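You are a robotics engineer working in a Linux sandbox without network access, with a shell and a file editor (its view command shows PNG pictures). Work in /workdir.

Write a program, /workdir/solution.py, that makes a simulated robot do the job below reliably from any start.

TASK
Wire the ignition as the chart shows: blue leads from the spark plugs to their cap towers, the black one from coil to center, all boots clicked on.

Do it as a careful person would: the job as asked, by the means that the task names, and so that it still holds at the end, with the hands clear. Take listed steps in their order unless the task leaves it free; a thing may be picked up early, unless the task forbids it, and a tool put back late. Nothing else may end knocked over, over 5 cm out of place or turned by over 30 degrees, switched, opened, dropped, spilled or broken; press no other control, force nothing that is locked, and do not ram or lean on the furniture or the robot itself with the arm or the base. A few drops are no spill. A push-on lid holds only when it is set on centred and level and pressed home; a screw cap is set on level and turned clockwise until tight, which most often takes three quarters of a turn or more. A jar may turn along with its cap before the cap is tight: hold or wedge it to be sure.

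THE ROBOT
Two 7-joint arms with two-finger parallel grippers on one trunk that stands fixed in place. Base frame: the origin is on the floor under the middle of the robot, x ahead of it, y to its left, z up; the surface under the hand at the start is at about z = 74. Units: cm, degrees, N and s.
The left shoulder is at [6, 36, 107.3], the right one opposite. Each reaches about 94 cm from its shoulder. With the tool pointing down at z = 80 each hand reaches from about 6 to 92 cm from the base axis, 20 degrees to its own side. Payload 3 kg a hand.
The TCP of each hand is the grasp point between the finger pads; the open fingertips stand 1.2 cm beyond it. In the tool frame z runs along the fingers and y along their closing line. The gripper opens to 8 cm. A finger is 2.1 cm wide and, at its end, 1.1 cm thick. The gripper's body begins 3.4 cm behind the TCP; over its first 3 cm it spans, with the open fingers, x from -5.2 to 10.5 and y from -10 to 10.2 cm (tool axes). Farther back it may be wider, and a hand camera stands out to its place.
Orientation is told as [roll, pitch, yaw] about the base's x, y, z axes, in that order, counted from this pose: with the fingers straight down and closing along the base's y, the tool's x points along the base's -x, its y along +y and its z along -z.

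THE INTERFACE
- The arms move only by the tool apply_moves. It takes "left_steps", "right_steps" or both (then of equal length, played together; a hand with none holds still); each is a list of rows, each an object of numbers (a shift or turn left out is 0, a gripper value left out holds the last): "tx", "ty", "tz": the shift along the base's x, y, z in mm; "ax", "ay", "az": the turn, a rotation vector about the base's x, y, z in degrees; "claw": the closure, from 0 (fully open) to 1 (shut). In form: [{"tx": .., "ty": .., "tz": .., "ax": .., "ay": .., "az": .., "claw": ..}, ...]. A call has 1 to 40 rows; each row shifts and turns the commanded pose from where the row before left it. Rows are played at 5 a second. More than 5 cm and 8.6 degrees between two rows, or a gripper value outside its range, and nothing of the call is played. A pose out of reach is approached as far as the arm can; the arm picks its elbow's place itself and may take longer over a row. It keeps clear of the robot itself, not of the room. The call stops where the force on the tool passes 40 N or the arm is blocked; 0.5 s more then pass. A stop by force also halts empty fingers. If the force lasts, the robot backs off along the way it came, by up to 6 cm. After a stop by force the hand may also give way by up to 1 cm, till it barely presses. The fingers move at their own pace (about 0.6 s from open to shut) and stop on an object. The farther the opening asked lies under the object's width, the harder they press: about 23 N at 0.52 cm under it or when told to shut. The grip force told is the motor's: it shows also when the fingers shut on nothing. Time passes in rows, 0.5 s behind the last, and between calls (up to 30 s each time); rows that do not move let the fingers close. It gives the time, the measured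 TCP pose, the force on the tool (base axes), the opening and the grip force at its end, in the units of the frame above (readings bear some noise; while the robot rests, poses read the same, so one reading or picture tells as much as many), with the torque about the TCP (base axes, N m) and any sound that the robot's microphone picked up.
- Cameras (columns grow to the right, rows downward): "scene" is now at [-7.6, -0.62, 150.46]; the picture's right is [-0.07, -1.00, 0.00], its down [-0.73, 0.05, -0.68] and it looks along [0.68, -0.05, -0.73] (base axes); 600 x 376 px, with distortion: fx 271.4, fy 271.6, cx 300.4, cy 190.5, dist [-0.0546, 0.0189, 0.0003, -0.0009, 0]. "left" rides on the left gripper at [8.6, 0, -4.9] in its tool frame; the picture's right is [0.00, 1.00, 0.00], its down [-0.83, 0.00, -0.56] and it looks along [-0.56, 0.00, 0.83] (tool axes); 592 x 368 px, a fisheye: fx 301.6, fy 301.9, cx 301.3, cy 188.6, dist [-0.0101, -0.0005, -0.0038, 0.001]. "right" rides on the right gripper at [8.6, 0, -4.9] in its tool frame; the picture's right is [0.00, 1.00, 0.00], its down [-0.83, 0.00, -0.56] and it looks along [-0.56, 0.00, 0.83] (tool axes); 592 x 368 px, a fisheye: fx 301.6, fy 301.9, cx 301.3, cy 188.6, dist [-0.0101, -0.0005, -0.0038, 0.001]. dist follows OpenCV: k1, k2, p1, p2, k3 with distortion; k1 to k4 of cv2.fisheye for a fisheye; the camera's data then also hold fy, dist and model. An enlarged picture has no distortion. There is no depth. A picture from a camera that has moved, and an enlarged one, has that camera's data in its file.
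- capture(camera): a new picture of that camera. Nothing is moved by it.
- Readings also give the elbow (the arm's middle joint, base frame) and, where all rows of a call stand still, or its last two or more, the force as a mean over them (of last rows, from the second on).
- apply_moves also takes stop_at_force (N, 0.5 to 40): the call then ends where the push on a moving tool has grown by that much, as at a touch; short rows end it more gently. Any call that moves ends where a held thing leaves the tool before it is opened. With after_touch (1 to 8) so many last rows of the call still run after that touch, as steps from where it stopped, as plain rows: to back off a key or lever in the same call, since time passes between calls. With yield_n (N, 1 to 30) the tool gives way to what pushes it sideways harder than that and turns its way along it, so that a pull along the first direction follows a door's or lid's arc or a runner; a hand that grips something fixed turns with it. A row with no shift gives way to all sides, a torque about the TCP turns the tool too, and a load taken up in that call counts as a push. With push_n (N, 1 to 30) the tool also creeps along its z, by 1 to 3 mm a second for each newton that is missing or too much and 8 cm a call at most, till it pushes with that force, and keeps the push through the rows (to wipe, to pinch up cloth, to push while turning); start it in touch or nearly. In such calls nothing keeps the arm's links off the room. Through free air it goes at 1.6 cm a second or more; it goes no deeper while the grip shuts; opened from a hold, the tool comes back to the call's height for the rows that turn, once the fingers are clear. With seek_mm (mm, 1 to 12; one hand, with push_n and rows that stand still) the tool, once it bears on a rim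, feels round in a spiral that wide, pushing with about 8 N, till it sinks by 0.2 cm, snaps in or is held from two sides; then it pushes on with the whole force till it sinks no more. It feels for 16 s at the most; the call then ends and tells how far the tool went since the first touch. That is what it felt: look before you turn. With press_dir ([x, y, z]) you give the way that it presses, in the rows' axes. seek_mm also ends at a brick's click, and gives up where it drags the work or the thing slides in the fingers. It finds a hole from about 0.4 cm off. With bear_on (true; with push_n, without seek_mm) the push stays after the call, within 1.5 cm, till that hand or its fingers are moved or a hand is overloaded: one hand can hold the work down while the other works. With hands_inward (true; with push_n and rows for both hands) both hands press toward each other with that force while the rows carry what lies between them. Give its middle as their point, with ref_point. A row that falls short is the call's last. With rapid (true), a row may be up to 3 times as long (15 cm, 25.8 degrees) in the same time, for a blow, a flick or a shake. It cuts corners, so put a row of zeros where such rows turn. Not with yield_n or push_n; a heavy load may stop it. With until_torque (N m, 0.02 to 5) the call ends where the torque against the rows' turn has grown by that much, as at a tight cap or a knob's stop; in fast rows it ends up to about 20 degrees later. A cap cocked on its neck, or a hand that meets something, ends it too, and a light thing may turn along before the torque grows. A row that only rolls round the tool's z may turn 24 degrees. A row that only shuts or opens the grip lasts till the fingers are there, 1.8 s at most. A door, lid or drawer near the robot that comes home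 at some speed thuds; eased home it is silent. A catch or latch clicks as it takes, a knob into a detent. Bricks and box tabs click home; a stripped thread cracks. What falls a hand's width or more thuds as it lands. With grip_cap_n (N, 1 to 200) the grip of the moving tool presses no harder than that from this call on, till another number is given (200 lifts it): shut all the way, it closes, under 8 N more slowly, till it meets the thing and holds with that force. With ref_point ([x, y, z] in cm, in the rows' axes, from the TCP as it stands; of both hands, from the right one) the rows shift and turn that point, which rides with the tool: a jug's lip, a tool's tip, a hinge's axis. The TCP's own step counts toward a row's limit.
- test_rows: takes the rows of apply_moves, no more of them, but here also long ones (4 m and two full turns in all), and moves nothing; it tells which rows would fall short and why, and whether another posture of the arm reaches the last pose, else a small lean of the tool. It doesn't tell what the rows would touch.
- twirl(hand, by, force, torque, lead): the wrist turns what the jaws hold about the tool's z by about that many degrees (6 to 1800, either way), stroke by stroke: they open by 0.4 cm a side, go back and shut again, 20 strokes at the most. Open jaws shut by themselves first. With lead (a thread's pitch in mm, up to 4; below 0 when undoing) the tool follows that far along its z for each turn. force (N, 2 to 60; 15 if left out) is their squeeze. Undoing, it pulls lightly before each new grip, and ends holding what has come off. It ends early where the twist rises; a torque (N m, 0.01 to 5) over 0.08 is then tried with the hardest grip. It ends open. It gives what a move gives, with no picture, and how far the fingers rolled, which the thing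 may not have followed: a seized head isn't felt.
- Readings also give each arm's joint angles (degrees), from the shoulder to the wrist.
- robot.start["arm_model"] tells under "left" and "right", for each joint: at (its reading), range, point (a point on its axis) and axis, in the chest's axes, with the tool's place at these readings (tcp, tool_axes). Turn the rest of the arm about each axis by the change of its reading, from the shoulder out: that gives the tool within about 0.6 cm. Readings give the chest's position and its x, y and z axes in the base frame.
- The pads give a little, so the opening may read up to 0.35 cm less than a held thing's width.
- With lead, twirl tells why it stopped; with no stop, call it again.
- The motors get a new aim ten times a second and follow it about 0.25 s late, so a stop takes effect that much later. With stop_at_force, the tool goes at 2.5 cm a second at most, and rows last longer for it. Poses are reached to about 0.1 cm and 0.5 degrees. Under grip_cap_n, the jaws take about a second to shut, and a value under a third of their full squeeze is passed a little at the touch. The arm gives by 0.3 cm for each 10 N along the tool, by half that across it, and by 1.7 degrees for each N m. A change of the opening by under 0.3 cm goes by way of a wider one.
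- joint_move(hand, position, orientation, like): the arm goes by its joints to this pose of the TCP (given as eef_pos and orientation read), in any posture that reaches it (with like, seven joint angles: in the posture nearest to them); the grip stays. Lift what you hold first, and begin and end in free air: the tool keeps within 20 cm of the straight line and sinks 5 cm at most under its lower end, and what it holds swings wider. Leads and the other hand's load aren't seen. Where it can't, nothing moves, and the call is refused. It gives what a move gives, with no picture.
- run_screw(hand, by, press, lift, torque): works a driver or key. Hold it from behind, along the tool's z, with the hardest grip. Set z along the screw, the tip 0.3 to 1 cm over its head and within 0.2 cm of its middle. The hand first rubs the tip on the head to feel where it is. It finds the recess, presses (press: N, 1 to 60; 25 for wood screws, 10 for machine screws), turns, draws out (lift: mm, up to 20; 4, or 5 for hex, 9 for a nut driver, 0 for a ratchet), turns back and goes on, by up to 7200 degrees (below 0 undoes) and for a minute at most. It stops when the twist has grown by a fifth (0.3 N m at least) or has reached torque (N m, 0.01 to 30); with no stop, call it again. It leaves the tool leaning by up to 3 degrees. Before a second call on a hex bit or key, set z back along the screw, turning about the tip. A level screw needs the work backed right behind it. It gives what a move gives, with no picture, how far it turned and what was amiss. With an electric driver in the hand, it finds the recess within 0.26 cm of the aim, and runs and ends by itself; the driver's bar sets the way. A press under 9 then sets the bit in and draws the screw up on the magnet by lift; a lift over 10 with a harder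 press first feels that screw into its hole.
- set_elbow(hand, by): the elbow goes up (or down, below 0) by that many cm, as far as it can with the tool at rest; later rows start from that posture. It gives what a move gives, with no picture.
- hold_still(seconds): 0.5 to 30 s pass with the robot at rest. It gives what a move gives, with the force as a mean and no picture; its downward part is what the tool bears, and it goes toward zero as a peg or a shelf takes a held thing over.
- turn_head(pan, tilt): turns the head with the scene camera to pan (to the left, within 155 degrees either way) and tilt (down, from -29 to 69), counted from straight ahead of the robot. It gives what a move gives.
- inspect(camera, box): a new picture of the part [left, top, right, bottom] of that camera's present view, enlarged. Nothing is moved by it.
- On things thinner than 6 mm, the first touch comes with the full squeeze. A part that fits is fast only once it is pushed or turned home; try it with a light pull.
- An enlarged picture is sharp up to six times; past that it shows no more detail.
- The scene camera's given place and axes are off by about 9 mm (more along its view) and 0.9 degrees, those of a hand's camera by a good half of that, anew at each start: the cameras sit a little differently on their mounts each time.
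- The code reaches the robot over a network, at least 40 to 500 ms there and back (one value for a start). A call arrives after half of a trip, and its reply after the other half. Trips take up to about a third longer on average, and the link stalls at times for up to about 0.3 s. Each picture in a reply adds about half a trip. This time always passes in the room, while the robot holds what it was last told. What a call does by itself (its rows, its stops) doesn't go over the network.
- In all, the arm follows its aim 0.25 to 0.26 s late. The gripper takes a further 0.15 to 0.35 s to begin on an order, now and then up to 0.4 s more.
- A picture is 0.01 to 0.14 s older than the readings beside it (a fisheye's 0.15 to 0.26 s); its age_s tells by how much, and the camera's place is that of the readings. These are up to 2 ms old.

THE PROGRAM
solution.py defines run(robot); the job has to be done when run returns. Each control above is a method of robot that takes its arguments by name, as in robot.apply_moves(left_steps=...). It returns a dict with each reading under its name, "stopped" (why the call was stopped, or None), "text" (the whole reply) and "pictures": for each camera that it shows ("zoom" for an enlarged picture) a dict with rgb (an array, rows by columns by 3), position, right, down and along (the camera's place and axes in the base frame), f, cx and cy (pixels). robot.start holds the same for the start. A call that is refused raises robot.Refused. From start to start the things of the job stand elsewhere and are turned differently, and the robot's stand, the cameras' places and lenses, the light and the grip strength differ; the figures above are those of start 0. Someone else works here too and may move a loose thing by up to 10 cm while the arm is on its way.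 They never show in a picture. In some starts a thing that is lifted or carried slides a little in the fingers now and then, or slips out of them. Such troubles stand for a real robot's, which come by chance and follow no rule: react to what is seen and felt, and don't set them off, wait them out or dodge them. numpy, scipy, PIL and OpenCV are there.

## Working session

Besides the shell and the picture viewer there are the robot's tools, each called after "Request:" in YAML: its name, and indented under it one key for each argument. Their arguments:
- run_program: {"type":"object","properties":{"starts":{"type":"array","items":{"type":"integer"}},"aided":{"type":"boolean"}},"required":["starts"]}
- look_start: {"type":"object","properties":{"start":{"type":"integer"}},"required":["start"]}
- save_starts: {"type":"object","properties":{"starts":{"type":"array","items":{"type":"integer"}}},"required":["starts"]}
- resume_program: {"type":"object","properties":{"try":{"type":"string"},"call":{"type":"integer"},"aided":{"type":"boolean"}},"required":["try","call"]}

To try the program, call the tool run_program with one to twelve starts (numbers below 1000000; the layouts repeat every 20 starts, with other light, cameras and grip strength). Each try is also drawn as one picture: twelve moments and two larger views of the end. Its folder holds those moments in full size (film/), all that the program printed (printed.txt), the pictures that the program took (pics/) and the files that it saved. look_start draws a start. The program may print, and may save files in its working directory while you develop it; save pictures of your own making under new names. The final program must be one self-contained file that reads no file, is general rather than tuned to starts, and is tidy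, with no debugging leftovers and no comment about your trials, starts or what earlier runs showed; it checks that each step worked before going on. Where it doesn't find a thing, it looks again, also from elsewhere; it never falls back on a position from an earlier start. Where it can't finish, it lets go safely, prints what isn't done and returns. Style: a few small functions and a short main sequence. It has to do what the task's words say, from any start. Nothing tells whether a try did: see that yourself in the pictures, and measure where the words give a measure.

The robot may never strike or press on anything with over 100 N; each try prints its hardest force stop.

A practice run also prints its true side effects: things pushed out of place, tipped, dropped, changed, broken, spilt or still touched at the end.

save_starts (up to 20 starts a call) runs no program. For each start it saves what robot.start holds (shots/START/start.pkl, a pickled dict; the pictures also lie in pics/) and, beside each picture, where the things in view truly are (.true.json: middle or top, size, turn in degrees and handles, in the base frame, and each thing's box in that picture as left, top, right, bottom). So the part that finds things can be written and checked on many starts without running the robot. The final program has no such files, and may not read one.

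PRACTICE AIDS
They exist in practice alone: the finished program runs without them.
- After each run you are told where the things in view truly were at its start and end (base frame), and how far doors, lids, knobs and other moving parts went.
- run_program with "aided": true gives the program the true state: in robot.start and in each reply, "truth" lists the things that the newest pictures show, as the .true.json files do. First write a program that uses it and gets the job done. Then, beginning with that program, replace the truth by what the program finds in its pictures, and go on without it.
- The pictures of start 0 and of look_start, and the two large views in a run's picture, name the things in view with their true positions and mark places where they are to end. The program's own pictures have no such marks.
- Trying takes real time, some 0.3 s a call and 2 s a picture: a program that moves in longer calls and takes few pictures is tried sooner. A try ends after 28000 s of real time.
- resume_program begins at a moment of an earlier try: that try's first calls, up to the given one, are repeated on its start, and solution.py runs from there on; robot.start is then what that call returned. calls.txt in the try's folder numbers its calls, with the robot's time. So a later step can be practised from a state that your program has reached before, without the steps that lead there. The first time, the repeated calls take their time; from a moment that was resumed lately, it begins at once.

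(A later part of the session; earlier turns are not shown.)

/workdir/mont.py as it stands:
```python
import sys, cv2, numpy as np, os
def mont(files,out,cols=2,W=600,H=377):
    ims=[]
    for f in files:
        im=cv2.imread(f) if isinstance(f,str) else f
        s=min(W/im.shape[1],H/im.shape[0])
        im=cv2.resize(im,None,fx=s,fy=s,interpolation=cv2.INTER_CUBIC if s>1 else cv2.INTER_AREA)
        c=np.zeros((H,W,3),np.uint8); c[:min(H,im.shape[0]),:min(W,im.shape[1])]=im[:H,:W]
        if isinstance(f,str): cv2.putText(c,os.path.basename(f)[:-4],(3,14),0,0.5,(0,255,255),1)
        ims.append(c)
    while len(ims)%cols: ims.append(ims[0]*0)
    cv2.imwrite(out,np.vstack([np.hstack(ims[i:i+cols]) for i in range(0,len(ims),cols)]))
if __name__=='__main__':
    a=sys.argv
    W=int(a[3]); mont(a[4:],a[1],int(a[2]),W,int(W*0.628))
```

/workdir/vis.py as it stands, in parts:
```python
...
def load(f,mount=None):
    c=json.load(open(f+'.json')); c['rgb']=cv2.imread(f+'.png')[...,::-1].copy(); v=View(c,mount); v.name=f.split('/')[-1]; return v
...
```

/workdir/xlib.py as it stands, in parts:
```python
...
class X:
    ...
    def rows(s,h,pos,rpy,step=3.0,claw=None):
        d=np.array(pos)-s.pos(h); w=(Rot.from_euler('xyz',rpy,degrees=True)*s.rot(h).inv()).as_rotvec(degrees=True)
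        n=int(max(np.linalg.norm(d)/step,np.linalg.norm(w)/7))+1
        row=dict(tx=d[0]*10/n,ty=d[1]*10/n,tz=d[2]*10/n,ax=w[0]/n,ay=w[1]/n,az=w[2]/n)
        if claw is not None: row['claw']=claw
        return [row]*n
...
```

```bash
cd /workdir && cat > kin.py <<'E'
import pickle, numpy as np
from scipy.spatial.transform import Rotation as Rot
from scipy.optimize import least_squares
np.set_printoptions(precision=1,suppress=True,linewidth=200)
S=pickle.load(open('shots/0/start.pkl','rb')); M=S['arm_model']; C=np.array([0,0,107.28])
def fk(h,q):
    m=M[h]; R=np.eye(3); t=np.zeros(3); pts=[]
    for P,A,a0,a in zip(m['point'],m['axis'],m['at'],q):
        p=R@np.array(P)+t; ax=R@np.array(A); pts.append(p+C)
        D=Rot.from_rotvec(ax*np.radians(a-a0)).as_matrix(); R=D@R; t=D@(t-p)+p
    return np.array(pts),R@np.array(m['tcp'])+t+C,R@np.array(m['tool_axes']).T
def turn(yaw=0,pitch=0): return Rot.from_euler('yz',[pitch,yaw],degrees=True)
def ik(h,p,R,j3,q0=None):
    T=R.as_matrix()@np.diag([-1,1,-1.]); rng=np.array(M[h]['range']); idx=[0,1,3,4,5,6]
    def full(x): return np.insert(x,2,j3)
    def res(x):
        _,t,r=fk(h,full(x)); return np.r_[t-p,20*Rot.from_matrix(r@T.T).as_rotvec()]
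    best=None
    for q in ([q0] if q0 is not None else [])+[[20,50,0,80,0,50,20],[20,50,0,80,0,50,-60],[20,50,0,80,0,50,100]]:
        f=least_squares(res,np.array(q,float)[idx],bounds=(rng[idx,0],rng[idx,1]))
        if best is None or f.cost<best.cost: best=f
        if f.cost<1e-4: break
    return full(best.x),np.sqrt(2*best.cost)
def cloud(h,q):
    P,t,R=fk(h,q); z=R[:,2]; top=t-z*20.7
    segs={'upper':(P[1],P[2]),'elb':(P[2],P[3]),'fore':(P[3],P[4]),'wrist':(P[4],top),'l7':(top,t-z*8),'hand':(t-z*6.5-R[:,1]*8,t-z*6.5+R[:,1]*8),'cam':(t-z*6,t-z*6+R[:,0]*9)}
    return {k:np.linspace(a,b,15) for k,(a,b) in segs.items()}
RAD=dict(upper=7,elb=7.5,fore=6.5,wrist=6,l7=5,hand=3.2,cam=3)
def gap(ql,qr):
    a,b=cloud('left',ql),cloud('right',qr)
    return sorted((round(float(np.linalg.norm(a[i][:,None]-b[j],axis=-1).min()-RAD[i]-RAD[j]),1),i,j) for i in a for j in b)[:2]
if __name__=='__main__':
    for l,r in [([54,57,12,58,-26,59,73],[-14,49,18,72,-16,60,5]),([26,39,35,89,-25,59,68],[-4,34,12,93,-8,52,10]),([-91,-56,136,72,26,54,48],[28,45,-34,73,26,80,4]),([-92,-53,138,77,25,51,42],[18,42,-20,72,17,78,11]),
                ([57,73,9,47,-27,54,74],[-12,61,15,69,-17,51,5]),([61,59,-6,66,7,53,54],[-6,48,13,88,-6,44,6])]:
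        print(gap(l,r),fk('left',l)[1],fk('left',l)[0][3],fk('right',r)[1],fk('right',r)[0][3])
E
python kin.py
```

```text
[(-0.9, 'wrist', 'fore'), (0.1, 'l7', 'fore')] [ 48.2 -33.1  90.4] [ 22.8  10.  117.7] [ 81.5 -38.3  90.2] [ 34.7 -40.5 122.1]
[(1.4, 'wrist', 'fore'), (2.4, 'l7', 'fore')] [ 47.4 -20.5  94.2] [ 26.5  20.7 127.6] [ 75.1 -28.5  92.5] [ 30.4 -36.  129. ]
[(-1.9, 'wrist', 'fore'), (-0.9, 'l7', 'fore')] [ 47.8 -30.2  92.8] [ 12.2   6.6 120. ] [ 75.7 -28.7  96.2] [ 32.2 -27.3 124.8]
[(-0.7, 'wrist', 'fore'), (0.3, 'l7', 'fore')] [ 48.6 -28.3  92.3] [ 12.5   7.3 121.4] [ 76.4 -29.4  97. ] [ 32.5 -30.4 125.6]
[(2.7, 'wrist', 'fore'), (3.7, 'l7', 'fore')] [ 48.  -34.   77.8] [ 22.7   8.  108.7] [ 81.6 -38.4  77.7] [ 37.3 -40.5 115.6]
[(-0.3, 'wrist', 'fore'), (0.7, 'l7', 'fore')] [ 47.8 -28.8  81.1] [ 21.9   9.  116.5] [ 76.5 -28.9  80.9] [ 34.9 -37.2 122.5]
```

```bash
cd /workdir && cat > k2.py <<'E'
from kin import *
for name,far,near,pa,ya in [('R1',(81,-33.8),(47,-33.8),0,0),('R2',(81,-38.6),(47,-38.6),0,0),('K',(76,-29),(47,-29),12,-12)]:
  for pb,yb in ((-15,0),(-25,-12)):
    for za,zb in ((76.7,76.7),(88.7,88.7),(95,92)):
        out=[]
        qb,eb=ik('left',np.r_[near,zb],turn(yb,pb),10)
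        for j3 in (-20,0,20,40,60,80):
            qa,ea=ik('right',np.r_[far,za],turn(ya,pa),j3)
            out.append((j3,gap(qb,qa)[0][0],round(float(ea),1)))
        print(name,pb,za,zb,'B',qb.round(),round(eb,1),out)
for j3 in (-20,0,20,40,60,80):
    qa,ea=ik('right',np.r_[81,-38.6,76.7],turn(),j3); print(j3,qa,fk('right',qa)[0][3])
    qa,ea=ik('right',np.r_[52,-34,102],turn(),j3); print('  home',j3,qa,fk('right',qa)[0][3],ea)
E
python k2.py
```

```text
R1 -15 76.7 76.7 B [ 57.  73.  10.  48. -28.  54.  75.] 0.0 [(-20, 2.2, 0.0), (0, 2.5, 0.0), (20, 2.8, 0.0), (40, 2.7, 0.0), (60, 2.3, 0.0), (80, 1.4, 0.0)]
R1 -15 88.7 88.7 B [ 57.  60.  10.  55. -25.  61.  73.] 0.0 [(-20, -2.1, 0.0), (0, -1.8, 0.0), (20, -1.3, 0.0), (40, -0.6, 0.0), (60, 0.1, 0.0), (80, 0.7, 0.0)]
R1 -15 95 92 B [ 57.  57.  10.  55. -24.  63.  72.] 0.0 [(-20, -2.3, 0.0), (0, -2.1, 0.0), (20, -1.7, 0.0), (40, -1.1, 0.0), (60, -0.4, 0.0), (80, 0.2, 0.0)]
R1 -25 76.7 76.7 B [ 56.  67.  10.  61. -43.  41.  77.] 0.0 [(-20, 4.5, 0.0), (0, 5.3, 0.0), (20, 5.8, 0.0), (40, 6.0, 0.0), (60, 5.6, 0.0), (80, 4.4, 0.0)]
R1 -25 88.7 88.7 B [ 56.  54.  10.  68. -38.  47.  72.] 0.0 [(-20, -0.2, 0.0), (0, 0.6, 0.0), (20, 1.5, 0.0), (40, 2.4, 0.0), (60, 3.1, 0.0), (80, 3.5, 0.0)]
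R1 -25 95 92 B [ 56.  51.  10.  69. -36.  49.  70.] 0.0 [(-20, -0.7, 0.0), (0, 0.1, 0.0), (20, 0.9, 0.0), (40, 1.7, 0.0), (60, 2.5, 0.0), (80, 3.0, 0.0)]
R2 -15 76.7 76.7 B [ 61.  85.  10.  26. -26.  59.  72.] 2.2 [(-20, 2.6, 0.0), (0, 3.0, 0.0), (20, 3.3, 0.0), (40, 3.4, 0.0), (60, 3.0, 0.0), (80, 2.0, 0.0)]
R2 -15 88.7 88.7 B [ 61.  76.  10.  26. -24.  70.  69.] 1.5 [(-20, -1.5, 0.0), (0, -1.4, 0.0), (20, -1.1, 0.0), (40, -0.7, 0.0), (60, -0.1, 0.0), (80, 0.3, 0.0)]
R2 -15 95 92 B [ 61.  73.  10.  26. -24.  72.  69.] 1.5 [(-20, -1.9, 0.0), (0, -1.8, 0.0), (20, -1.5, 0.0), (40, -1.1, 0.0), (60, -0.6, 0.0), (80, -0.2, 0.0)]
R2 -25 76.7 76.7 B [ 62.  87.  10.  26. -36.  54.  66.] 0.5 [(-20, 4.9, 0.0), (0, 5.2, 0.0), (20, 5.3, 0.0), (40, 5.0, 0.0), (60, 4.2, 0.0), (80, 2.8, 0.0)]
R2 -25 88.7 88.7 B [ 60.  69.  10.  42. -34.  58.  66.] 0.0 [(-20, 0.3, 0.0), (0, 0.3, 0.0), (20, 0.5, 0.0), (40, 0.7, 0.0), (60, 1.0, 0.0), (80, 1.0, 0.0)]
R2 -25 95 92 B [ 60.  66.  10.  42. -33.  60.  65.] 0.0 [(-20, -0.3, 0.0), (0, -0.3, 0.0), (20, -0.1, 0.0), (40, 0.1, 0.0), (60, 0.4, 0.0), (80, 0.5, 0.0)]
K -15 76.7 76.7 B [ 53.  61.  10.  71. -31.  44.  79.] 0.0 [(-20, 2.8, 0.0), (0, 3.7, 0.0), (20, 4.5, 0.0), (40, 5.0, 0.0), (60, 5.1, 0.0), (80, 4.4, 0.0)]
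K -15 88.7 88.7 B [ 53.  48.  10.  75. -26.  52.  75.] 0.0 [(-20, -1.5, 0.0), (0, -0.5, 0.0), (20, 0.6, 0.0), (40, 1.8, 0.0), (60, 2.9, 0.0), (80, 3.7, 0.0)]
K -15 95 92 B [ 53.  46.  10.  75. -25.  54.  73.] 0.0 [(-20, -1.8, 0.0), (0, -0.8, 0.0), (20, 0.2, 0.0), (40, 1.3, 0.0), (60, 2.4, 0.0), (80, 3.1, 0.0)]
K -25 76.7 76.7 B [ 52.  59.  10.  78. -49.  35.  83.] 0.0 [(-20, 5.4, 0.0), (0, 6.7, 0.0), (20, 7.7, 0.0), (40, 8.4, 0.0), (60, 8.4, 0.0), (80, 7.6, 0.0)]
K -25 88.7 88.7 B [ 52.  45.  10.  84. -40.  40.  75.] 0.0 [(-20, 0.8, 0.0), (0, 2.2, 0.0), (20, 3.6, 0.0), (40, 5.0, 0.0), (60, 6.1, 0.0), (80, 6.7, 0.0)]
K -25 95 92 B [ 52.  42.  10.  84. -38.  43.  73.] 0.0 [(-20, 0.3, 0.0), (0, 1.7, 0.0), (20, 3.0, 0.0), (40, 4.3, 0.0), (60, 5.4, 0.0), (80, 6.1, 0.0)]
-20 [ 11.6  62.6 -20.   69.   22.6  52.1 -12.3] [ 37.5 -32.4 115. ]
  home -20 [ 22.8 -12.  -20.  139.3  -5.2  52.1   6.4] [  8.  -38.2 139.8] 3.0395353715964466e-12
0 [-2.  60.3  0.  69.7 -0.  50.  -2. ] [ 37.5 -37.1 115.8]
  home 0 [  2.5 -11.2   0.  139.3   0.   51.9   2.5] [  7.9 -35.9 139.9] 1.1785608195026976e-11
20 [-15.6  62.6  20.   69.  -22.6  52.1   8.3] [ 37.2 -41.8 115. ]
  home 20 [-17.9 -12.   20.  139.3   5.2  52.1  -1.4] [  7.8 -33.6 139.8] 1.5940750968660355e-14
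40 [-27.4  69.2  40.   67.4 -44.9  58.4  16.8] [ 36.7 -45.9 112.6]
  home 40 [-38.4 -14.7  40.  139.1  11.8  52.9  -6.5] [  7.8 -30.7 139.4] 2.513872722452996e-13
60 [-36.   79.8  60.   65.7 -66.9  67.9  22.4] [ 35.9 -48.9 108.8]
  home 60 [-59.6 -22.6  60.  138.3  23.7  55.8 -15.5] [  7.9 -25.2 138. ] 3.615702422301506e-14
80 [-40.7  93.1  80.   65.  -88.6  79.6  24.4] [ 35.2 -50.4 104.1]
  home 80 [-85.2 -42.5  80.  130.7  43.5  70.  -29.9] [ 12.4 -15.1 131.6] 2.70426913251319
```

```bash
cd /workdir && cat > ex2.py <<'E'
import numpy as np, cv2, json
from scipy.spatial.transform import Rotation as Rot
np.set_printoptions(precision=2,suppress=True,linewidth=200)
T={f'p{i+1}':np.array([55.5,6.5-4.6*i,82.0]) for i in range(6)}
for k,a in zip('153624',range(6)):
    t=np.radians(150-60*a); T['t'+k]=np.array([69.5+5*np.cos(t),-5+5*np.sin(t),87.25])
T['c']=np.array([69.5,-5,89.05]); T['coil']=np.array([70.5,-19.5,87.95])
SIDE={'left':1,'right':-1}
def turn(yaw=0,pitch=0): return Rot.from_euler('yz',[pitch,yaw],degrees=True)
def split(R,h):
    q=R.as_quat(); yaw=np.degrees(2*np.arctan2(q[2],q[3])); yaw=(yaw+85*SIDE[h]+180)%360-180-85*SIDE[h]
    return np.r_[yaw,(turn(-yaw)*R).as_rotvec(degrees=True)]
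def join(a): return turn(a[0])*Rot.from_rotvec(a[1:],degrees=True)
class Z:
    def __init__(s,robot):
        s.b=robot; s.r=robot.start; s.tilt={}; s.skew={}; s.log=[]
        s.cam={}
        for h in SIDE:
            p=s.r['pictures'][h]; Ri=s.rot(h).inv()
            s.cam[h]=(Ri.apply(np.array(p['position'])-s.pos(h)),Ri.apply([p['right'],p['down'],p['along']]),p)
    def pos(s,h): return np.array(s.r[h+'_eef_pos'])
    def rot(s,h): return Rot.from_euler('xyz',s.r[h+'_orientation'],degrees=True)
    def send(s,tag,rows,**kw):
        s.r=r=s.b.apply_moves(**{h+'_steps':v for h,v in rows.items()},**kw)
        extra=[l[:300] for l in r['text'].split('\n') if not l.startswith(('left_','right_','chest','head','time','left joints','right joints','stops so far')) and 'as was asked' not in l]
        if extra or tag in('push','grip','tug'): print(tag,r['time'],[(h,r[h+'_eef_pos'],r[h+'_ft_force'],r[h+'_grip_width'],[int(a) for a in r[h+'_joint angles']]) for h in rows],extra)
        return r
    def go(s,*legs,claw=None,step=4.0,tag='go',**kw):
        hs={h for l in legs for h in l}; cur={h:(s.pos(h),split(s.rot(h),h)) for h in hs}; rows={h:[] for h in hs}
        for leg in legs:
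            to={h:(np.array(leg[h][0],float),split(leg[h][1],h)) if h in leg else cur[h] for h in hs}
            n=int(max(max(np.linalg.norm(to[h][0]-cur[h][0])/step,np.linalg.norm(to[h][1]-cur[h][1])/8.2) for h in hs))+1
            for h in hs:
                d=(to[h][0]-cur[h][0])*10/n; R=[join(a) for a in np.linspace(cur[h][1],to[h][1],n+1)]
                for a,b in zip(R,R[1:]): rows[h].append(dict(zip(('tx','ty','tz','ax','ay','az'),map(float,np.r_[d,(b*a.inv()).as_rotvec(degrees=True)]))))
            cur=to
        for h in hs:
            if claw is not None: rows[h][0]['claw']=claw
        for i in range(0,len(rows[h]),40):
            r=s.send(tag,{h:v[i:i+40] for h,v in rows.items()},**kw)
            if r['stopped']: raise RuntimeError(r['stopped'])
    def at(s,h,foot,yaw,up=0): return (np.array(foot,float)+[0,0,2.1+up],turn(yaw+s.skew.get(h,0),s.tilt.get(h,0)))
    def rise(s,h,dz): return (s.pos(h)+[0,0,dz],s.rot(h))
    def look(s,h,P,half,tag):
        o,ax,p=s.cam[h]; d=ax@(s.rot(h).inv().apply(np.array(P)-s.pos(h))-o)
        r=np.hypot(d[0],d[1])+1e-9; t=np.arctan2(r,d[2]); u=p['cx']+p['f']*t*d[0]/r; v=p['cy']+p['f']*t*d[1]/r
        w=p['f']*np.arctan(half/np.linalg.norm(d))
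        box=[int(max(0,u-w)),int(max(0,v-w)),int(min(592,u+w)),int(min(368,v+w))]
        r=s.b.inspect(camera=h,box=box) if half else s.b.capture(camera=h)
        tr=[t for t in r.get('truth',[]) if 'boot' in t['name']]
        s.log.append(dict(tag=tag,hand=h,pos=r[h+'_eef_pos'],rpy=r[h+'_orientation'],P=list(map(float,P)),truth=tr,width=r[h+'_grip_width'],eye=list(map(float,list(r['pictures'].values())[0]['position']))))
        json.dump(s.log,open('log.json','w'))
        if tag in('held','hover') and tr:
            t=min(tr,key=lambda t:np.linalg.norm(np.array(t['centre'])-s.pos(h)))
            if np.linalg.norm(np.array(t['centre'])-s.pos(h))<3: print('   ',tag,h,turn(-split(s.rot(h),h)[0]).apply(np.array(t['centre'])-s.pos(h)),t.get('yaw'),t.get('tilt'),r[h+'_grip_width'])
    def pick(s,feet):
        s.go({h:s.at(h,f,0,6) for h,f in feet.items()},claw=0.6); s.b.hold_still(seconds=0.5)
        for h,f in feet.items(): s.look(h,np.array(f)+[0,0,1.5],4,'pick')
        s.go({h:s.at(h,f,0) for h,f in feet.items()},step=1.5)
        s.go({h:s.at(h,f,0) for h,f in feet.items()})
        s.send('grip',{h:[{'claw':1.0},{}] for h in feet})
        s.go({h:s.rise(h,2) for h in feet},step=1)
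        for h in feet: s.look(h,s.pos(h)-[0,0,.6],2.8,'held')
    def push(s,h,name,yaw):
        s.go({h:s.at(h,T[name],yaw,0.5)})
        s.go({h:s.at(h,T[name],yaw,0.5)})
        s.look(h,s.pos(h)-[0,0,.6],2.8,'hover')
        r=s.send('push',{h:[{'tz':-4}]*8},stop_at_force=20)
        if 'snap' not in r['text']:
            print('NO SNAP',name); s.look(h,s.pos(h)-[0,0,.6],2.8,'hover')
            r=s.send('push',{h:[{}]*5},push_n=20,seek_mm=8,press_dir=[0,0,-1])
        s.send('open',{h:[{'claw':0.6}]})
    def home(s,h): return ([52,34*SIDE[h],100],turn())
    def scene(s,box=(215,115,395,245)): s.b.inspect(camera='scene',box=list(box))
def lead(x,far,near,P,Q):
    A,B=('left','right') if far[1]>0 else ('right','left'); sg=SIDE[A]
    far=np.r_[far,74.6]; near=np.r_[near,74.6]; black=P=='c'
    print('LEAD',P,Q)
    x.tilt={B:-15,A:12*black}; x.skew={A:-12*black}
    if black: al,be=-110,180
    else:
        side=np.sign(T[Q][1]+5); gate=T['c']+[0,20 if side>0 else -9.5,0]-T[P]
        al=np.clip(np.degrees(np.arctan2(gate[1],gate[0])),-28,28); be=105*side%360
    x.go({A:x.at(A,far,0,16),B:x.at(B,[46,near[1]-20*sg,74.6],0,16)},{B:x.at(B,near-[0,8*sg,0],0,7)})
    x.pick({A:far,B:near})
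    wait=T[P]+[19,19*sg,6] if not black else T[P]+[0,-25,4]
    wy=45*sg if not black else -45
    x.go({A:x.at(A,far+[-1,0,9],0),B:x.at(B,near,0,5)},{A:x.at(A,far+[-3,0,19],0),B:x.at(B,near+[1,-10*sg,12],0)},
         *([{A:x.at(A,far+[2,-2,20],-23),B:x.at(B,[58,-13,94],-50)}] if black else []),
         {A:x.at(A,wait+[0,0,3],wy),B:x.at(B,T[P],al,5)},{A:x.at(A,wait,wy),B:x.at(B,T[P],al,2)})
    x.push(B,P,al)
    x.go({B:x.rise(B,6)},{B:x.rise(B,12)},{B:x.home(B)})
    yaw=be-180; out=np.array([np.cos(np.radians(be)),np.sin(np.radians(be)),0])
    if black: x.go({A:x.at(A,T[Q],yaw,7)},{A:x.at(A,T[Q],yaw,3)})
    else: x.go({A:x.at(A,T[Q]+[-3,0,13],(wy+yaw)/2)},{A:x.at(A,T[Q]+out*3,yaw,9)},{A:x.at(A,T[Q],yaw,3)})
    x.push(A,Q,yaw)
    x.go({A:x.rise(A,6)},{A:([62,0,104],turn())}); x.look(A,[64,-6,84],18,'after')
    x.go({A:x.home(A)})
def hop(x,h,a,b):
    x.tilt={}; x.skew={}
    x.go({h:x.at(h,a,0,12)}); x.pick({h:a}); x.go({h:x.at(h,np.add(b,[.2,0,0]),-8,1.8)}); x.go({h:x.at(h,b,0,1.5)}); x.send('push',{h:[{'tz':-4}]*4},stop_at_force=4); x.send('open',{h:[{'claw':0.6}]}); x.go({h:x.rise(h,15)})
def survey(x):
    x.go({h:([50,40*SIDE[h],104],turn()) for h in SIDE}); x.b.hold_still(seconds=0.5); x.b.capture(camera='scene'); x.scene((230,55,360,170)); x.scene((170,120,430,250))
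    for h,sg in SIDE.items():
        x.go({h:([66,-6+30*sg,100],turn())}); x.b.hold_still(seconds=0.5); x.look(h,[66,-6+30*sg,76],0,'side')
        for p,yaw,pitch in [([62,-6,99],0,0),([60,-6,94],0,-25),([64,-6-3*sg,97],-60*sg,0),([64,-6+3*sg,97],45*sg,0)]:
            x.go({h:(p,turn(yaw,pitch))}); x.b.hold_still(seconds=0.5)
            x.look(h,[63,-7,85],16,'survey')
        x.go({h:x.home(h)})
def run(robot):
    x=Z(robot); survey(x)
    for far,near,P,Q in [((81,16.5),(47,16.5),'p3','t3'),((81,-33.8),(47,-33.8),'p6','t6'),((81,21.3),(47,21.3),'p5','t5'),((81,26.1),(47,26.1),'p2','t2'),((81,30.9),(47,30.9),'p1','t1'),((81,-38.6),(47,-33.8),'p4','t4'),((76,-29),(47,-29),'c','coil')]:
        try:
            if P=='p4': hop(x,'right',[47,-38.6,74.6],[47,-33.8,74.6])
            lead(x,far,near,P,Q)
        except RuntimeError as e:
            print('FAILED',P,e); x.b.hold_still(seconds=2)
            for h in SIDE: x.look(h,x.pos(h),0,'fail')
            x.b.capture(camera='scene')
            x.send('open',{h:[{'claw':0.6}] for h in SIDE})
            try: x.go({h:x.rise(h,6) for h in SIDE},{h:x.home(h) for h in SIDE})
            except RuntimeError as e: print('FAILED again',e); return
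            x.scene((170,120,430,250))
    x.scene()
E
cp ex2.py solution.py
```

```text
(no output)
```

Request:
run_program:
  starts: [1]
  aided: true

```text
start 1: the program crashed; ended at 7 s after 8 calls; force stops 0; side effects: none; picture: runs/009_start1/film.png
truly, at the start (base frame, cm): blue spark lead middle [64.0, 16.5, 75.6]; blue lead boot middle [80.4, 16.5, 76.3], turned 180.0 degrees; blue lead boot middle [47.6, 16.5, 76.3], turned 0.0 degrees; blue spark lead middle [64.0, 21.3, 75.6]; blue lead boot middle [80.4, 21.3, 76.3], turned 180.0 degrees; blue lead boot middle [47.6, 21.3, 76.3], turned 0.0 degrees; blue spark lead middle [64.0, 26.1, 75.6]; blue lead boot middle [80.4, 26.1, 76.3], turned 180.0 degrees; blue lead boot middle [47.6, 26.1, 76.3], turned 0.0 degrees; blue spark lead middle [64.0, 30.9, 75.6]; blue lead boot middle [80.4, 30.9, 76.3], turned 180.0 degrees; blue lead boot middle [47.6, 30.9, 76.3], turned 0.0 degrees; blue spark lead middle [64.0, -33.8, 75.6]; blue lead boot middle [80.4, -33.8, 76.3], turned 180.0 degrees; blue lead boot middle [47.6, -33.8, 76.3], turned 0.0 degrees; blue spark lead middle [64.0, -38.6, 75.6]
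truly, at the end (base frame, cm): blue spark lead middle [64.0, 16.5, 75.6]; blue lead boot middle [80.4, 16.5, 76.3], turned 180.0 degrees; blue lead boot middle [47.6, 16.5, 76.3], turned 0.0 degrees; blue spark lead middle [64.0, 21.3, 75.6]; blue lead boot middle [80.4, 21.3, 76.3], turned 180.0 degrees; blue lead boot middle [47.6, 21.3, 76.3], turned 0.0 degrees; blue spark lead middle [64.0, 26.1, 75.6]; blue lead boot middle [80.4, 26.1, 76.3], turned 180.0 degrees; blue lead boot middle [47.6, 26.1, 76.3], turned 0.0 degrees; blue spark lead middle [64.0, 30.9, 75.6]; blue lead boot middle [80.4, 30.9, 76.3], turned 180.0 degrees; blue lead boot middle [47.6, 30.9, 76.3], turned 0.0 degrees; blue spark lead middle [64.0, -33.8, 75.6]; blue lead boot middle [80.4, -33.8, 76.3], turned 180.0 degrees; blue lead boot middle [47.6, -33.8, 76.3], turned 0.0 degrees; blue spark lead middle [64.0, -38.6, 75.6]
Traceback (most recent call last):
  File "solution.py", line 111, in run
    x=Z(robot); survey(x)
                ~~~~~~^^^
  File "solution.py", line 105, in survey
    x.go({h:([66,-6+30*sg,100],turn())}); x.b.hold_still(seconds=0.5); x.look(h,[66,-6+30*sg,76],0,'side')
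                                                                       ~~~~~~^^^^^^^^^^^^^^^^^^^^^^^^^^^^^
  File "solution.py", line 51, in look
    s.log.append(dict(tag=tag,hand=h,pos=r[h+'_eef_pos'],rpy=r[h+'_orientation'],P=list(map(float,P)),truth=tr,width=r[h+'_grip_width'],eye=list(map(float,list(r['pictures'].values())[0]['position']))))
                                         ~^^^^^^^^^^^^^^
KeyError: 'left_eef_pos'
```

```bash
cd /workdir && sed -i "s/pos=r\[h+'_eef_pos'\],rpy=r\[h+'_orientation'\]/pos=s.r[h+'_eef_pos'],rpy=s.r[h+'_orientation']/; s/width=r\[h+'_grip_width'\]/width=s.r[h+'_grip_width']/; s/t.get('tilt'),r\[h+'_grip_width'\])/t.get('tilt'),s.r[h+'_grip_width'])/; s/s\.b\.hold_still(seconds=0.5)/s.r=s.b.hold_still(seconds=0.5)/g; s/x\.b\.hold_still/x.r=x.b.hold_still/g" ex2.py && cp ex2.py solution.py && grep -n "hold_still" ex2.py | cut -c1-150
```

```text
57:        s.go({h:s.at(h,f,0,6) for h,f in feet.items()},claw=0.6); s.r=s.b.hold_still(seconds=0.5)
103:    x.go({h:([50,40*SIDE[h],104],turn()) for h in SIDE}); x.r=x.b.hold_still(seconds=0.5); x.b.capture(camera='scene'); x.scene((230,55,360,170));
105:        x.go({h:([66,-6+30*sg,100],turn())}); x.r=x.b.hold_still(seconds=0.5); x.look(h,[66,-6+30*sg,76],0,'side')
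107:            x.go({h:(p,turn(yaw,pitch))}); x.r=x.b.hold_still(seconds=0.5)
117:            print('FAILED',P,e); x.r=x.b.hold_still(seconds=2)
```

Request:
run_program:
  starts: [1]
  aided: true

```text
start 1: the program ran to its end; ended at 346 s after 241 calls; force stops 0; side effects: none; picture: runs/010_start1/film.png
truly, at the start (base frame, cm): blue spark lead middle [64.0, 16.5, 75.6]; blue lead boot middle [80.4, 16.5, 76.3], turned 180.0 degrees; blue lead boot middle [47.6, 16.5, 76.3], turned 0.0 degrees; blue spark lead middle [64.0, 21.3, 75.6]; blue lead boot middle [80.4, 21.3, 76.3], turned 180.0 degrees; blue lead boot middle [47.6, 21.3, 76.3], turned 0.0 degrees; blue spark lead middle [64.0, 26.1, 75.6]; blue lead boot middle [80.4, 26.1, 76.3], turned 180.0 degrees; blue lead boot middle [47.6, 26.1, 76.3], turned 0.0 degrees; blue spark lead middle [64.0, 30.9, 75.6]; blue lead boot middle [80.4, 30.9, 76.3], turned 180.0 degrees; blue lead boot middle [47.6, 30.9, 76.3], turned 0.0 degrees; blue spark lead middle [64.0, -33.8, 75.6]; blue lead boot middle [80.4, -33.8, 76.3], turned 180.0 degrees; blue lead boot middle [47.6, -33.8, 76.3], turned 0.0 degrees; blue spark lead middle [64.0, -38.6, 75.6]
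truly, at the end (base frame, cm): blue spark lead middle [67.5, 3.9, 82.5]; blue lead boot middle [73.8, -1.9, 87.1], turned 95.0 degrees; blue lead boot middle [56.1, -2.3, 81.9], turned 29.0 degrees; blue spark lead middle [63.9, -0.6, 82.0]; blue lead boot middle [69.3, 0.6, 87.1], turned 105.0 degrees; blue lead boot middle [56.1, -11.6, 81.9], turned 27.0 degrees; blue spark lead middle [63.5, -9.7, 83.9]; blue lead boot middle [69.3, -10.6, 87.1], turned -108.0 degrees; blue lead boot middle [56.0, 1.6, 82.0], turned -28.0 degrees; blue spark lead middle [64.5, 8.1, 83.1]; blue lead boot middle [65.0, -1.9, 87.1], turned 105.0 degrees; blue lead boot middle [56.1, 6.8, 81.9], turned 28.0 degrees; blue spark lead middle [68.5, -15.3, 81.8]; blue lead boot middle [73.8, -8.1, 87.1], turned -95.0 degrees; blue lead boot middle [56.1, -16.5, 81.9], turned 7.0 degrees; blue spark lead middle [63.2, -14.4, 83.5]
er left [-0.61  0.01 -0.37] 105.0 2 1.73
push 160.3 [('left', [69.49, 0.04, 87.5], [-5.0, 1.6, 14.6], 1.73, [21, 45, 10, 80, -9, 54, -40])] ['heard: snap']
LEAD p2 t2
grip 177.2 [('left', [81.04, 26.06, 76.64], [-0.1, -0.5, -1.1], 1.72, [12, 62, -7, 66, 7, 51, 3]), ('right', [47.05, 26.12, 76.78], [-0.2, 0.5, 0.5], 1.74, [32, 63, 35, 77, -59, 51, 90])] []
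    held left [-0.61  0.06 -0.27] 179.0 2 1.72
    held right [ 0.65 -0.01 -0.45] 0.0 1 1.74
    hover right [ 0.64  0.07 -0.53] -28.0 1 1.74
push 186.0 [('right', [55.5, 1.87, 82.4], [0.7, 0.9, 0.1], 1.74, [7, 38, 33, 111, -54, 42, 106])] ['heard: snap']
    hover left [-0.6  -0.02 -0.31] -106.0 2 1.72
push 197.7 [('left', [69.5, -10.06, 87.38], [-0.4, 0.0, 11.4], 1.72, [42, 59, -12, 55, 11, 65, 106])] ['heard: snap']
LEAD p1 t1
grip 216.3 [('left', [80.95, 30.88, 76.69], [0.0, 0.4, -0.4], 1.74, [11, 61, -10, 68, 12, 51, -2]), ('right', [47.11, 30.88, 76.74], [0.1, 0.3, 0.1], 1.75, [40, 70, 33, 61, -55, 56, 85])] []
    held left [-0.61 -0.   -0.39] 179.0 1 1.74
    held right [ 0.53  0.02 -0.48] 0.0 1 1.75
    hover right [ 0.51 -0.01 -0.48] 28.0 0 1.75
push 226.0 [('right', [55.58, 6.56, 82.33], [0.8, -3.2, 1.7], 1.75, [1, 44, 40, 109, -61, 31, 54])] ['heard: snap']
    hover left [-0.58  0.03 -0.37] 105.0 0 1.74
push 241.3 [('left', [65.15, -2.44, 87.51], [-4.5, 1.3, 13.7], 1.74, [31, 40, 1, 89, -1, 50, -41])] ['heard: snap']
grip 257.4 [('right', [46.88, -38.7, 76.62], [0.6, 0.2, -0.1], 1.72, [-58, 30, 42, 146, -64, 22, 42])] []
push 261.8 [('right', [46.91, -33.72, 77.12], [0.0, -0.7, -0.7], 1.72, [-53, 30, 44, 146, -62, 22, 48])] []
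LEAD p4 t4
grip 276.1 [('right', [80.99, -38.53, 76.79], [-0.8, -0.4, 0.1], 1.8, [-27, 69, 40, 67, -45, 58, 17]), ('left', [47.0, -33.76, 76.66], [-0.1, 0.0, 0.1], 1.73, [60, 72, 2, 48, -18, 53, 72])] []
push 284.9 [('left', [55.46, -7.28, 82.24], [-4.5, 4.6, 1.0], 1.73, [34, 35, 5, 112, -21, 18, 31])] ['heard: snap']
push 299.2 [('right', [65.19, -7.41, 87.51], [-4.6, -0.4, 0.9], 1.79, [-24, 54, 61, 98, -54, 61, -19])] ['heard: snap']
LEAD c coil
grip 317.6 [('right', [76.03, -28.94, 76.7], [-0.4, -0.9, 1.3], 1.85, [-23, 68, 43, 70, -40, 69, 34]), ('left', [46.98, -28.98, 76.77], [-0.7, 0.5, 0.6], 1.7, [50, 61, 12, 70, -34, 44, 80])] []
push 327.9 [('left', [69.51, -4.99, 89.34], [-4.0, 4.7, 16.3], 1.7, [0, 58, 44, 73, -25, 58, -69])] ['heard: snap']
push 339.7 [('right', [70.5, -19.51, 88.08], [-1.9, -4.3, 15.9], 1.85, [-24, 52, 50, 86, -34, 70, 44])] ['heard: snap']
```

```bash
cd /workdir; head -40 runs/010_start1/printed.txt | cut -c1-330; ls runs/010_start1/pics/*.png | wc -l; python - <<'E'
import json,glob
L=json.load(open('/workdir/runs/010_start1/log.json'))
fs=[f for f in sorted(glob.glob('/workdir/runs/010_start1/pics/*.json')) if 'true' not in f]
import numpy as np
from mont import mont
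sel=[]
k=0
for f in fs[3:]:
    c=json.load(open(f))
    if k<len(L) and np.allclose(c['position'],L[k]['eye'],atol=0.02):
        print(f.split('/')[-1],L[k]['tag'],L[k]['hand'],end='; ')
        if L[k]['tag'] in('after',): sel.append(f[:-5]+'.png')
        k+=1
mont(sel+[fs[-1][:-5]+'.png'],'v/a.png',3,560,400)
E
```

```text
LEAD p3 t3
grip 54.5 [('left', [80.89, 16.55, 76.44], [-0.2, 0.0, -0.6], 1.74, [16, 67, -4, 56, 4, 56, 13]), ('right', [46.95, 16.5, 76.76], [0.4, 0.6, 0.6], 1.73, [41, 45, 12, 102, -42, 30, 86])] []
    held left [-0.48  0.03 -0.08] -179.0 1 1.74
    held right [ 0.68  0.02 -0.42] 0.0 0 1.73
    hover right [ 0.68  0.02 -0.45] 28.0 0 1.73
push 63.7 [('right', [55.45, -2.72, 82.35], [-1.5, -0.8, 0.7], 1.73, [13, 29, 17, 124, -37, 14, 34])] ['heard: snap']
    hover left [-0.48  0.06 -0.09] 106.0 1 1.74
push 77.2 [('left', [73.78, -2.35, 87.13], [-2.9, 4.2, 11.6], 1.74, [24, 57, 9, 58, -8, 64, -42])] ['heard: snap']
LEAD p6 t6
grip 97.6 [('right', [81.08, -33.79, 76.73], [1.2, -0.1, -0.8], 1.72, [-5, 61, 10, 69, -11, 50, 7]), ('left', [46.99, -33.79, 76.65], [0.2, -0.3, -0.4], 1.75, [58, 73, 6, 48, -23, 53, 73])] []
    held right [-0.78 -0.02 -0.39] -180.0 1 1.72
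    held left [ 0.62 -0.03 -0.32] -1.0 1 1.75
    hover left [ 0.68 -0.03 -0.28] 7.0 1 1.75
push 106.3 [('left', [55.47, -16.52, 82.24], [-3.1, 2.8, 16.4], 1.75, [45, 45, 3, 91, -24, 37, 74])] ['heard: snap']
    hover right [-0.71 -0.02 -0.37] -104.0 1 1.72
push 121.5 [('right', [73.88, -7.42, 87.52], [-1.5, 2.3, 0.3], 1.72, [3, 49, 26, 77, -23, 58, -41])] ['heard: snap']
LEAD p5 t5
grip 139.5 [('left', [81.01, 21.27, 76.73], [0.9, -1.1, 0.5], 1.73, [12, 64, -2, 62, 2, 53, 9]), ('right', [46.96, 21.36, 76.67], [-0.5, 0.3, 0.6], 1.72, [38, 52, 19, 91, -47, 38, 87])] []
    held left [-0.68  0.01 -0.41] 180.0 2 1.73
    held right [ 0.66 -0.02 -0.23] -2.0 1 1.72
    hover right [ 0.73 -0.01 -0.31] 26.0 0 1.72
push 148.5 [('right', [55.44, -11.95, 82.22], [-0.7, -1.8, 1.1], 1.72, [-1, 26, 21, 133, -44, 9, 31])] ['heard: snap']
    hover left [-0.61  0.01 -0.37] 105.0 2 1.73
push 160.3 [('left', [69.49, 0.04, 87.5], [-5.0, 1.6, 14.6], 1.73, [21, 45, 10, 80, -9, 54, -40])] ['heard: snap']
LEAD p2 t2
grip 177.2 [('left', [81.04, 26.06, 76.64], [-0.1, -0.5, -1.1], 1.72, [12, 62, -7, 66, 7, 51, 3]), ('right', [47.05, 26.12, 76.78], [-0.2, 0.5, 0.5], 1.74, [32, 63, 35, 77, -59, 51, 90])] []
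    held left [-0.61  0.06 -0.27] 179.0 2 1.72
    held right [ 0.65 -0.01 -0.45] 0.0 1 1.74
    hover right [ 0.64  0.07 -0.53] -28.0 1 1.74
push 186.0 [('right', [55.5, 1.87, 82.4], [0.7, 0.9, 0.1], 1.74, [7, 38, 33, 111, -54, 42, 106])] ['heard: snap']
    hover left [-0.6  -0.02 -0.31] -106.0 2 1.72
push 197.7 [('left', [69.5, -10.06, 87.38], [-0.4, 0.0, 11.4], 1.72, [42, 59, -12, 55, 11, 65, 106])] ['heard: snap']
LEAD p1 t1
grip 216.3 [('left', [80.95, 30.88, 76.69], [0.0, 0.4, -0.4], 1.74, [11, 61, -10, 68, 12, 51, -2]), ('right', [47.11, 30.88, 76.74], [0.1, 0.3, 0.1], 1.75, [40, 70, 33, 61, -55, 56, 85])] []
    held left [-0.61 -0.   -0.39] 179.0 1 1.74
    held right [ 0.53  0.02 -0.48] 0.0 1 1.75
    hover right [ 0.51 -0.01 -0.48] 28.0 0 1.75
push 226.0 [('right', [55.58, 6.56, 82.33], [0.8, -3.2, 1.7], 1.75, [1, 44, 40, 109, -61, 31, 54])] ['heard: snap']
    hover left [-0.58  0.03 -0.37] 105.0 0 1.74
push 241.3 [('left', [65.15, -2.44, 87.51], [-4.5, 1.3, 13.7], 1.74, [31, 40, 1, 89, -1, 50, -41])] ['heard: snap']
68
008_left.json side left; 012_zoom.json survey left; 015_zoom.json survey left; 019_zoom.json survey left; 023_zoom.json survey left; 028_right.json side right; 031_zoom.json survey right; 035_zoom.json survey right; 038_zoom.json survey right; 042_zoom.json survey right; 048_zoom.json pick left; 049_zoom.json pick right; 055_zoom.json held left; 056_zoom.json held right; 061_zoom.json hover right; 070_zoom.json hover left; 075_zoom.json after left; 082_zoom.json pick right; 083_zoom.json pick left; 089_zoom.json held right; 090_zoom.json held left; 095_zoom.json hover left; 104_zoom.json hover right; 109_zoom.json after right; 115_zoom.json pick left; 116_zoom.json pick right; 121_zoom.json held left; 122_zoom.json held right; 127_zoom.json hover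 right; 135_zoom.json hover left; 140_zoom.json after left; 146_zoom.json pick left; 147_zoom.json pick right; 152_zoom.json held left; 153_zoom.json held right; 158_zoom.json hover right; 166_zoom.json hover left; 170_zoom.json after left; 176_zoom.json pick left; 177_zoom.json pick right; 183_zoom.json held left; 184_zoom.json held right; 188_zoom.json hover right; 196_zoom.json hover left; 201_zoom.json after left; 206_zoom.json pick right; 212_zoom.json held right; 222_zoom.json pick right; 223_zoom.json pick left; 228_zoom.json held right; 229_zoom.json held left; 233_zoom.json hover left; 241_zoom.json hover right; 246_zoom.json after right; 251_zoom.json pick right; 252_zoom.json pick left; 258_zoom.json held right; 259_zoom.json held left; 263_zoom.json hover left; 271_zoom.json hover right; 275_zoom.json after right; 
```

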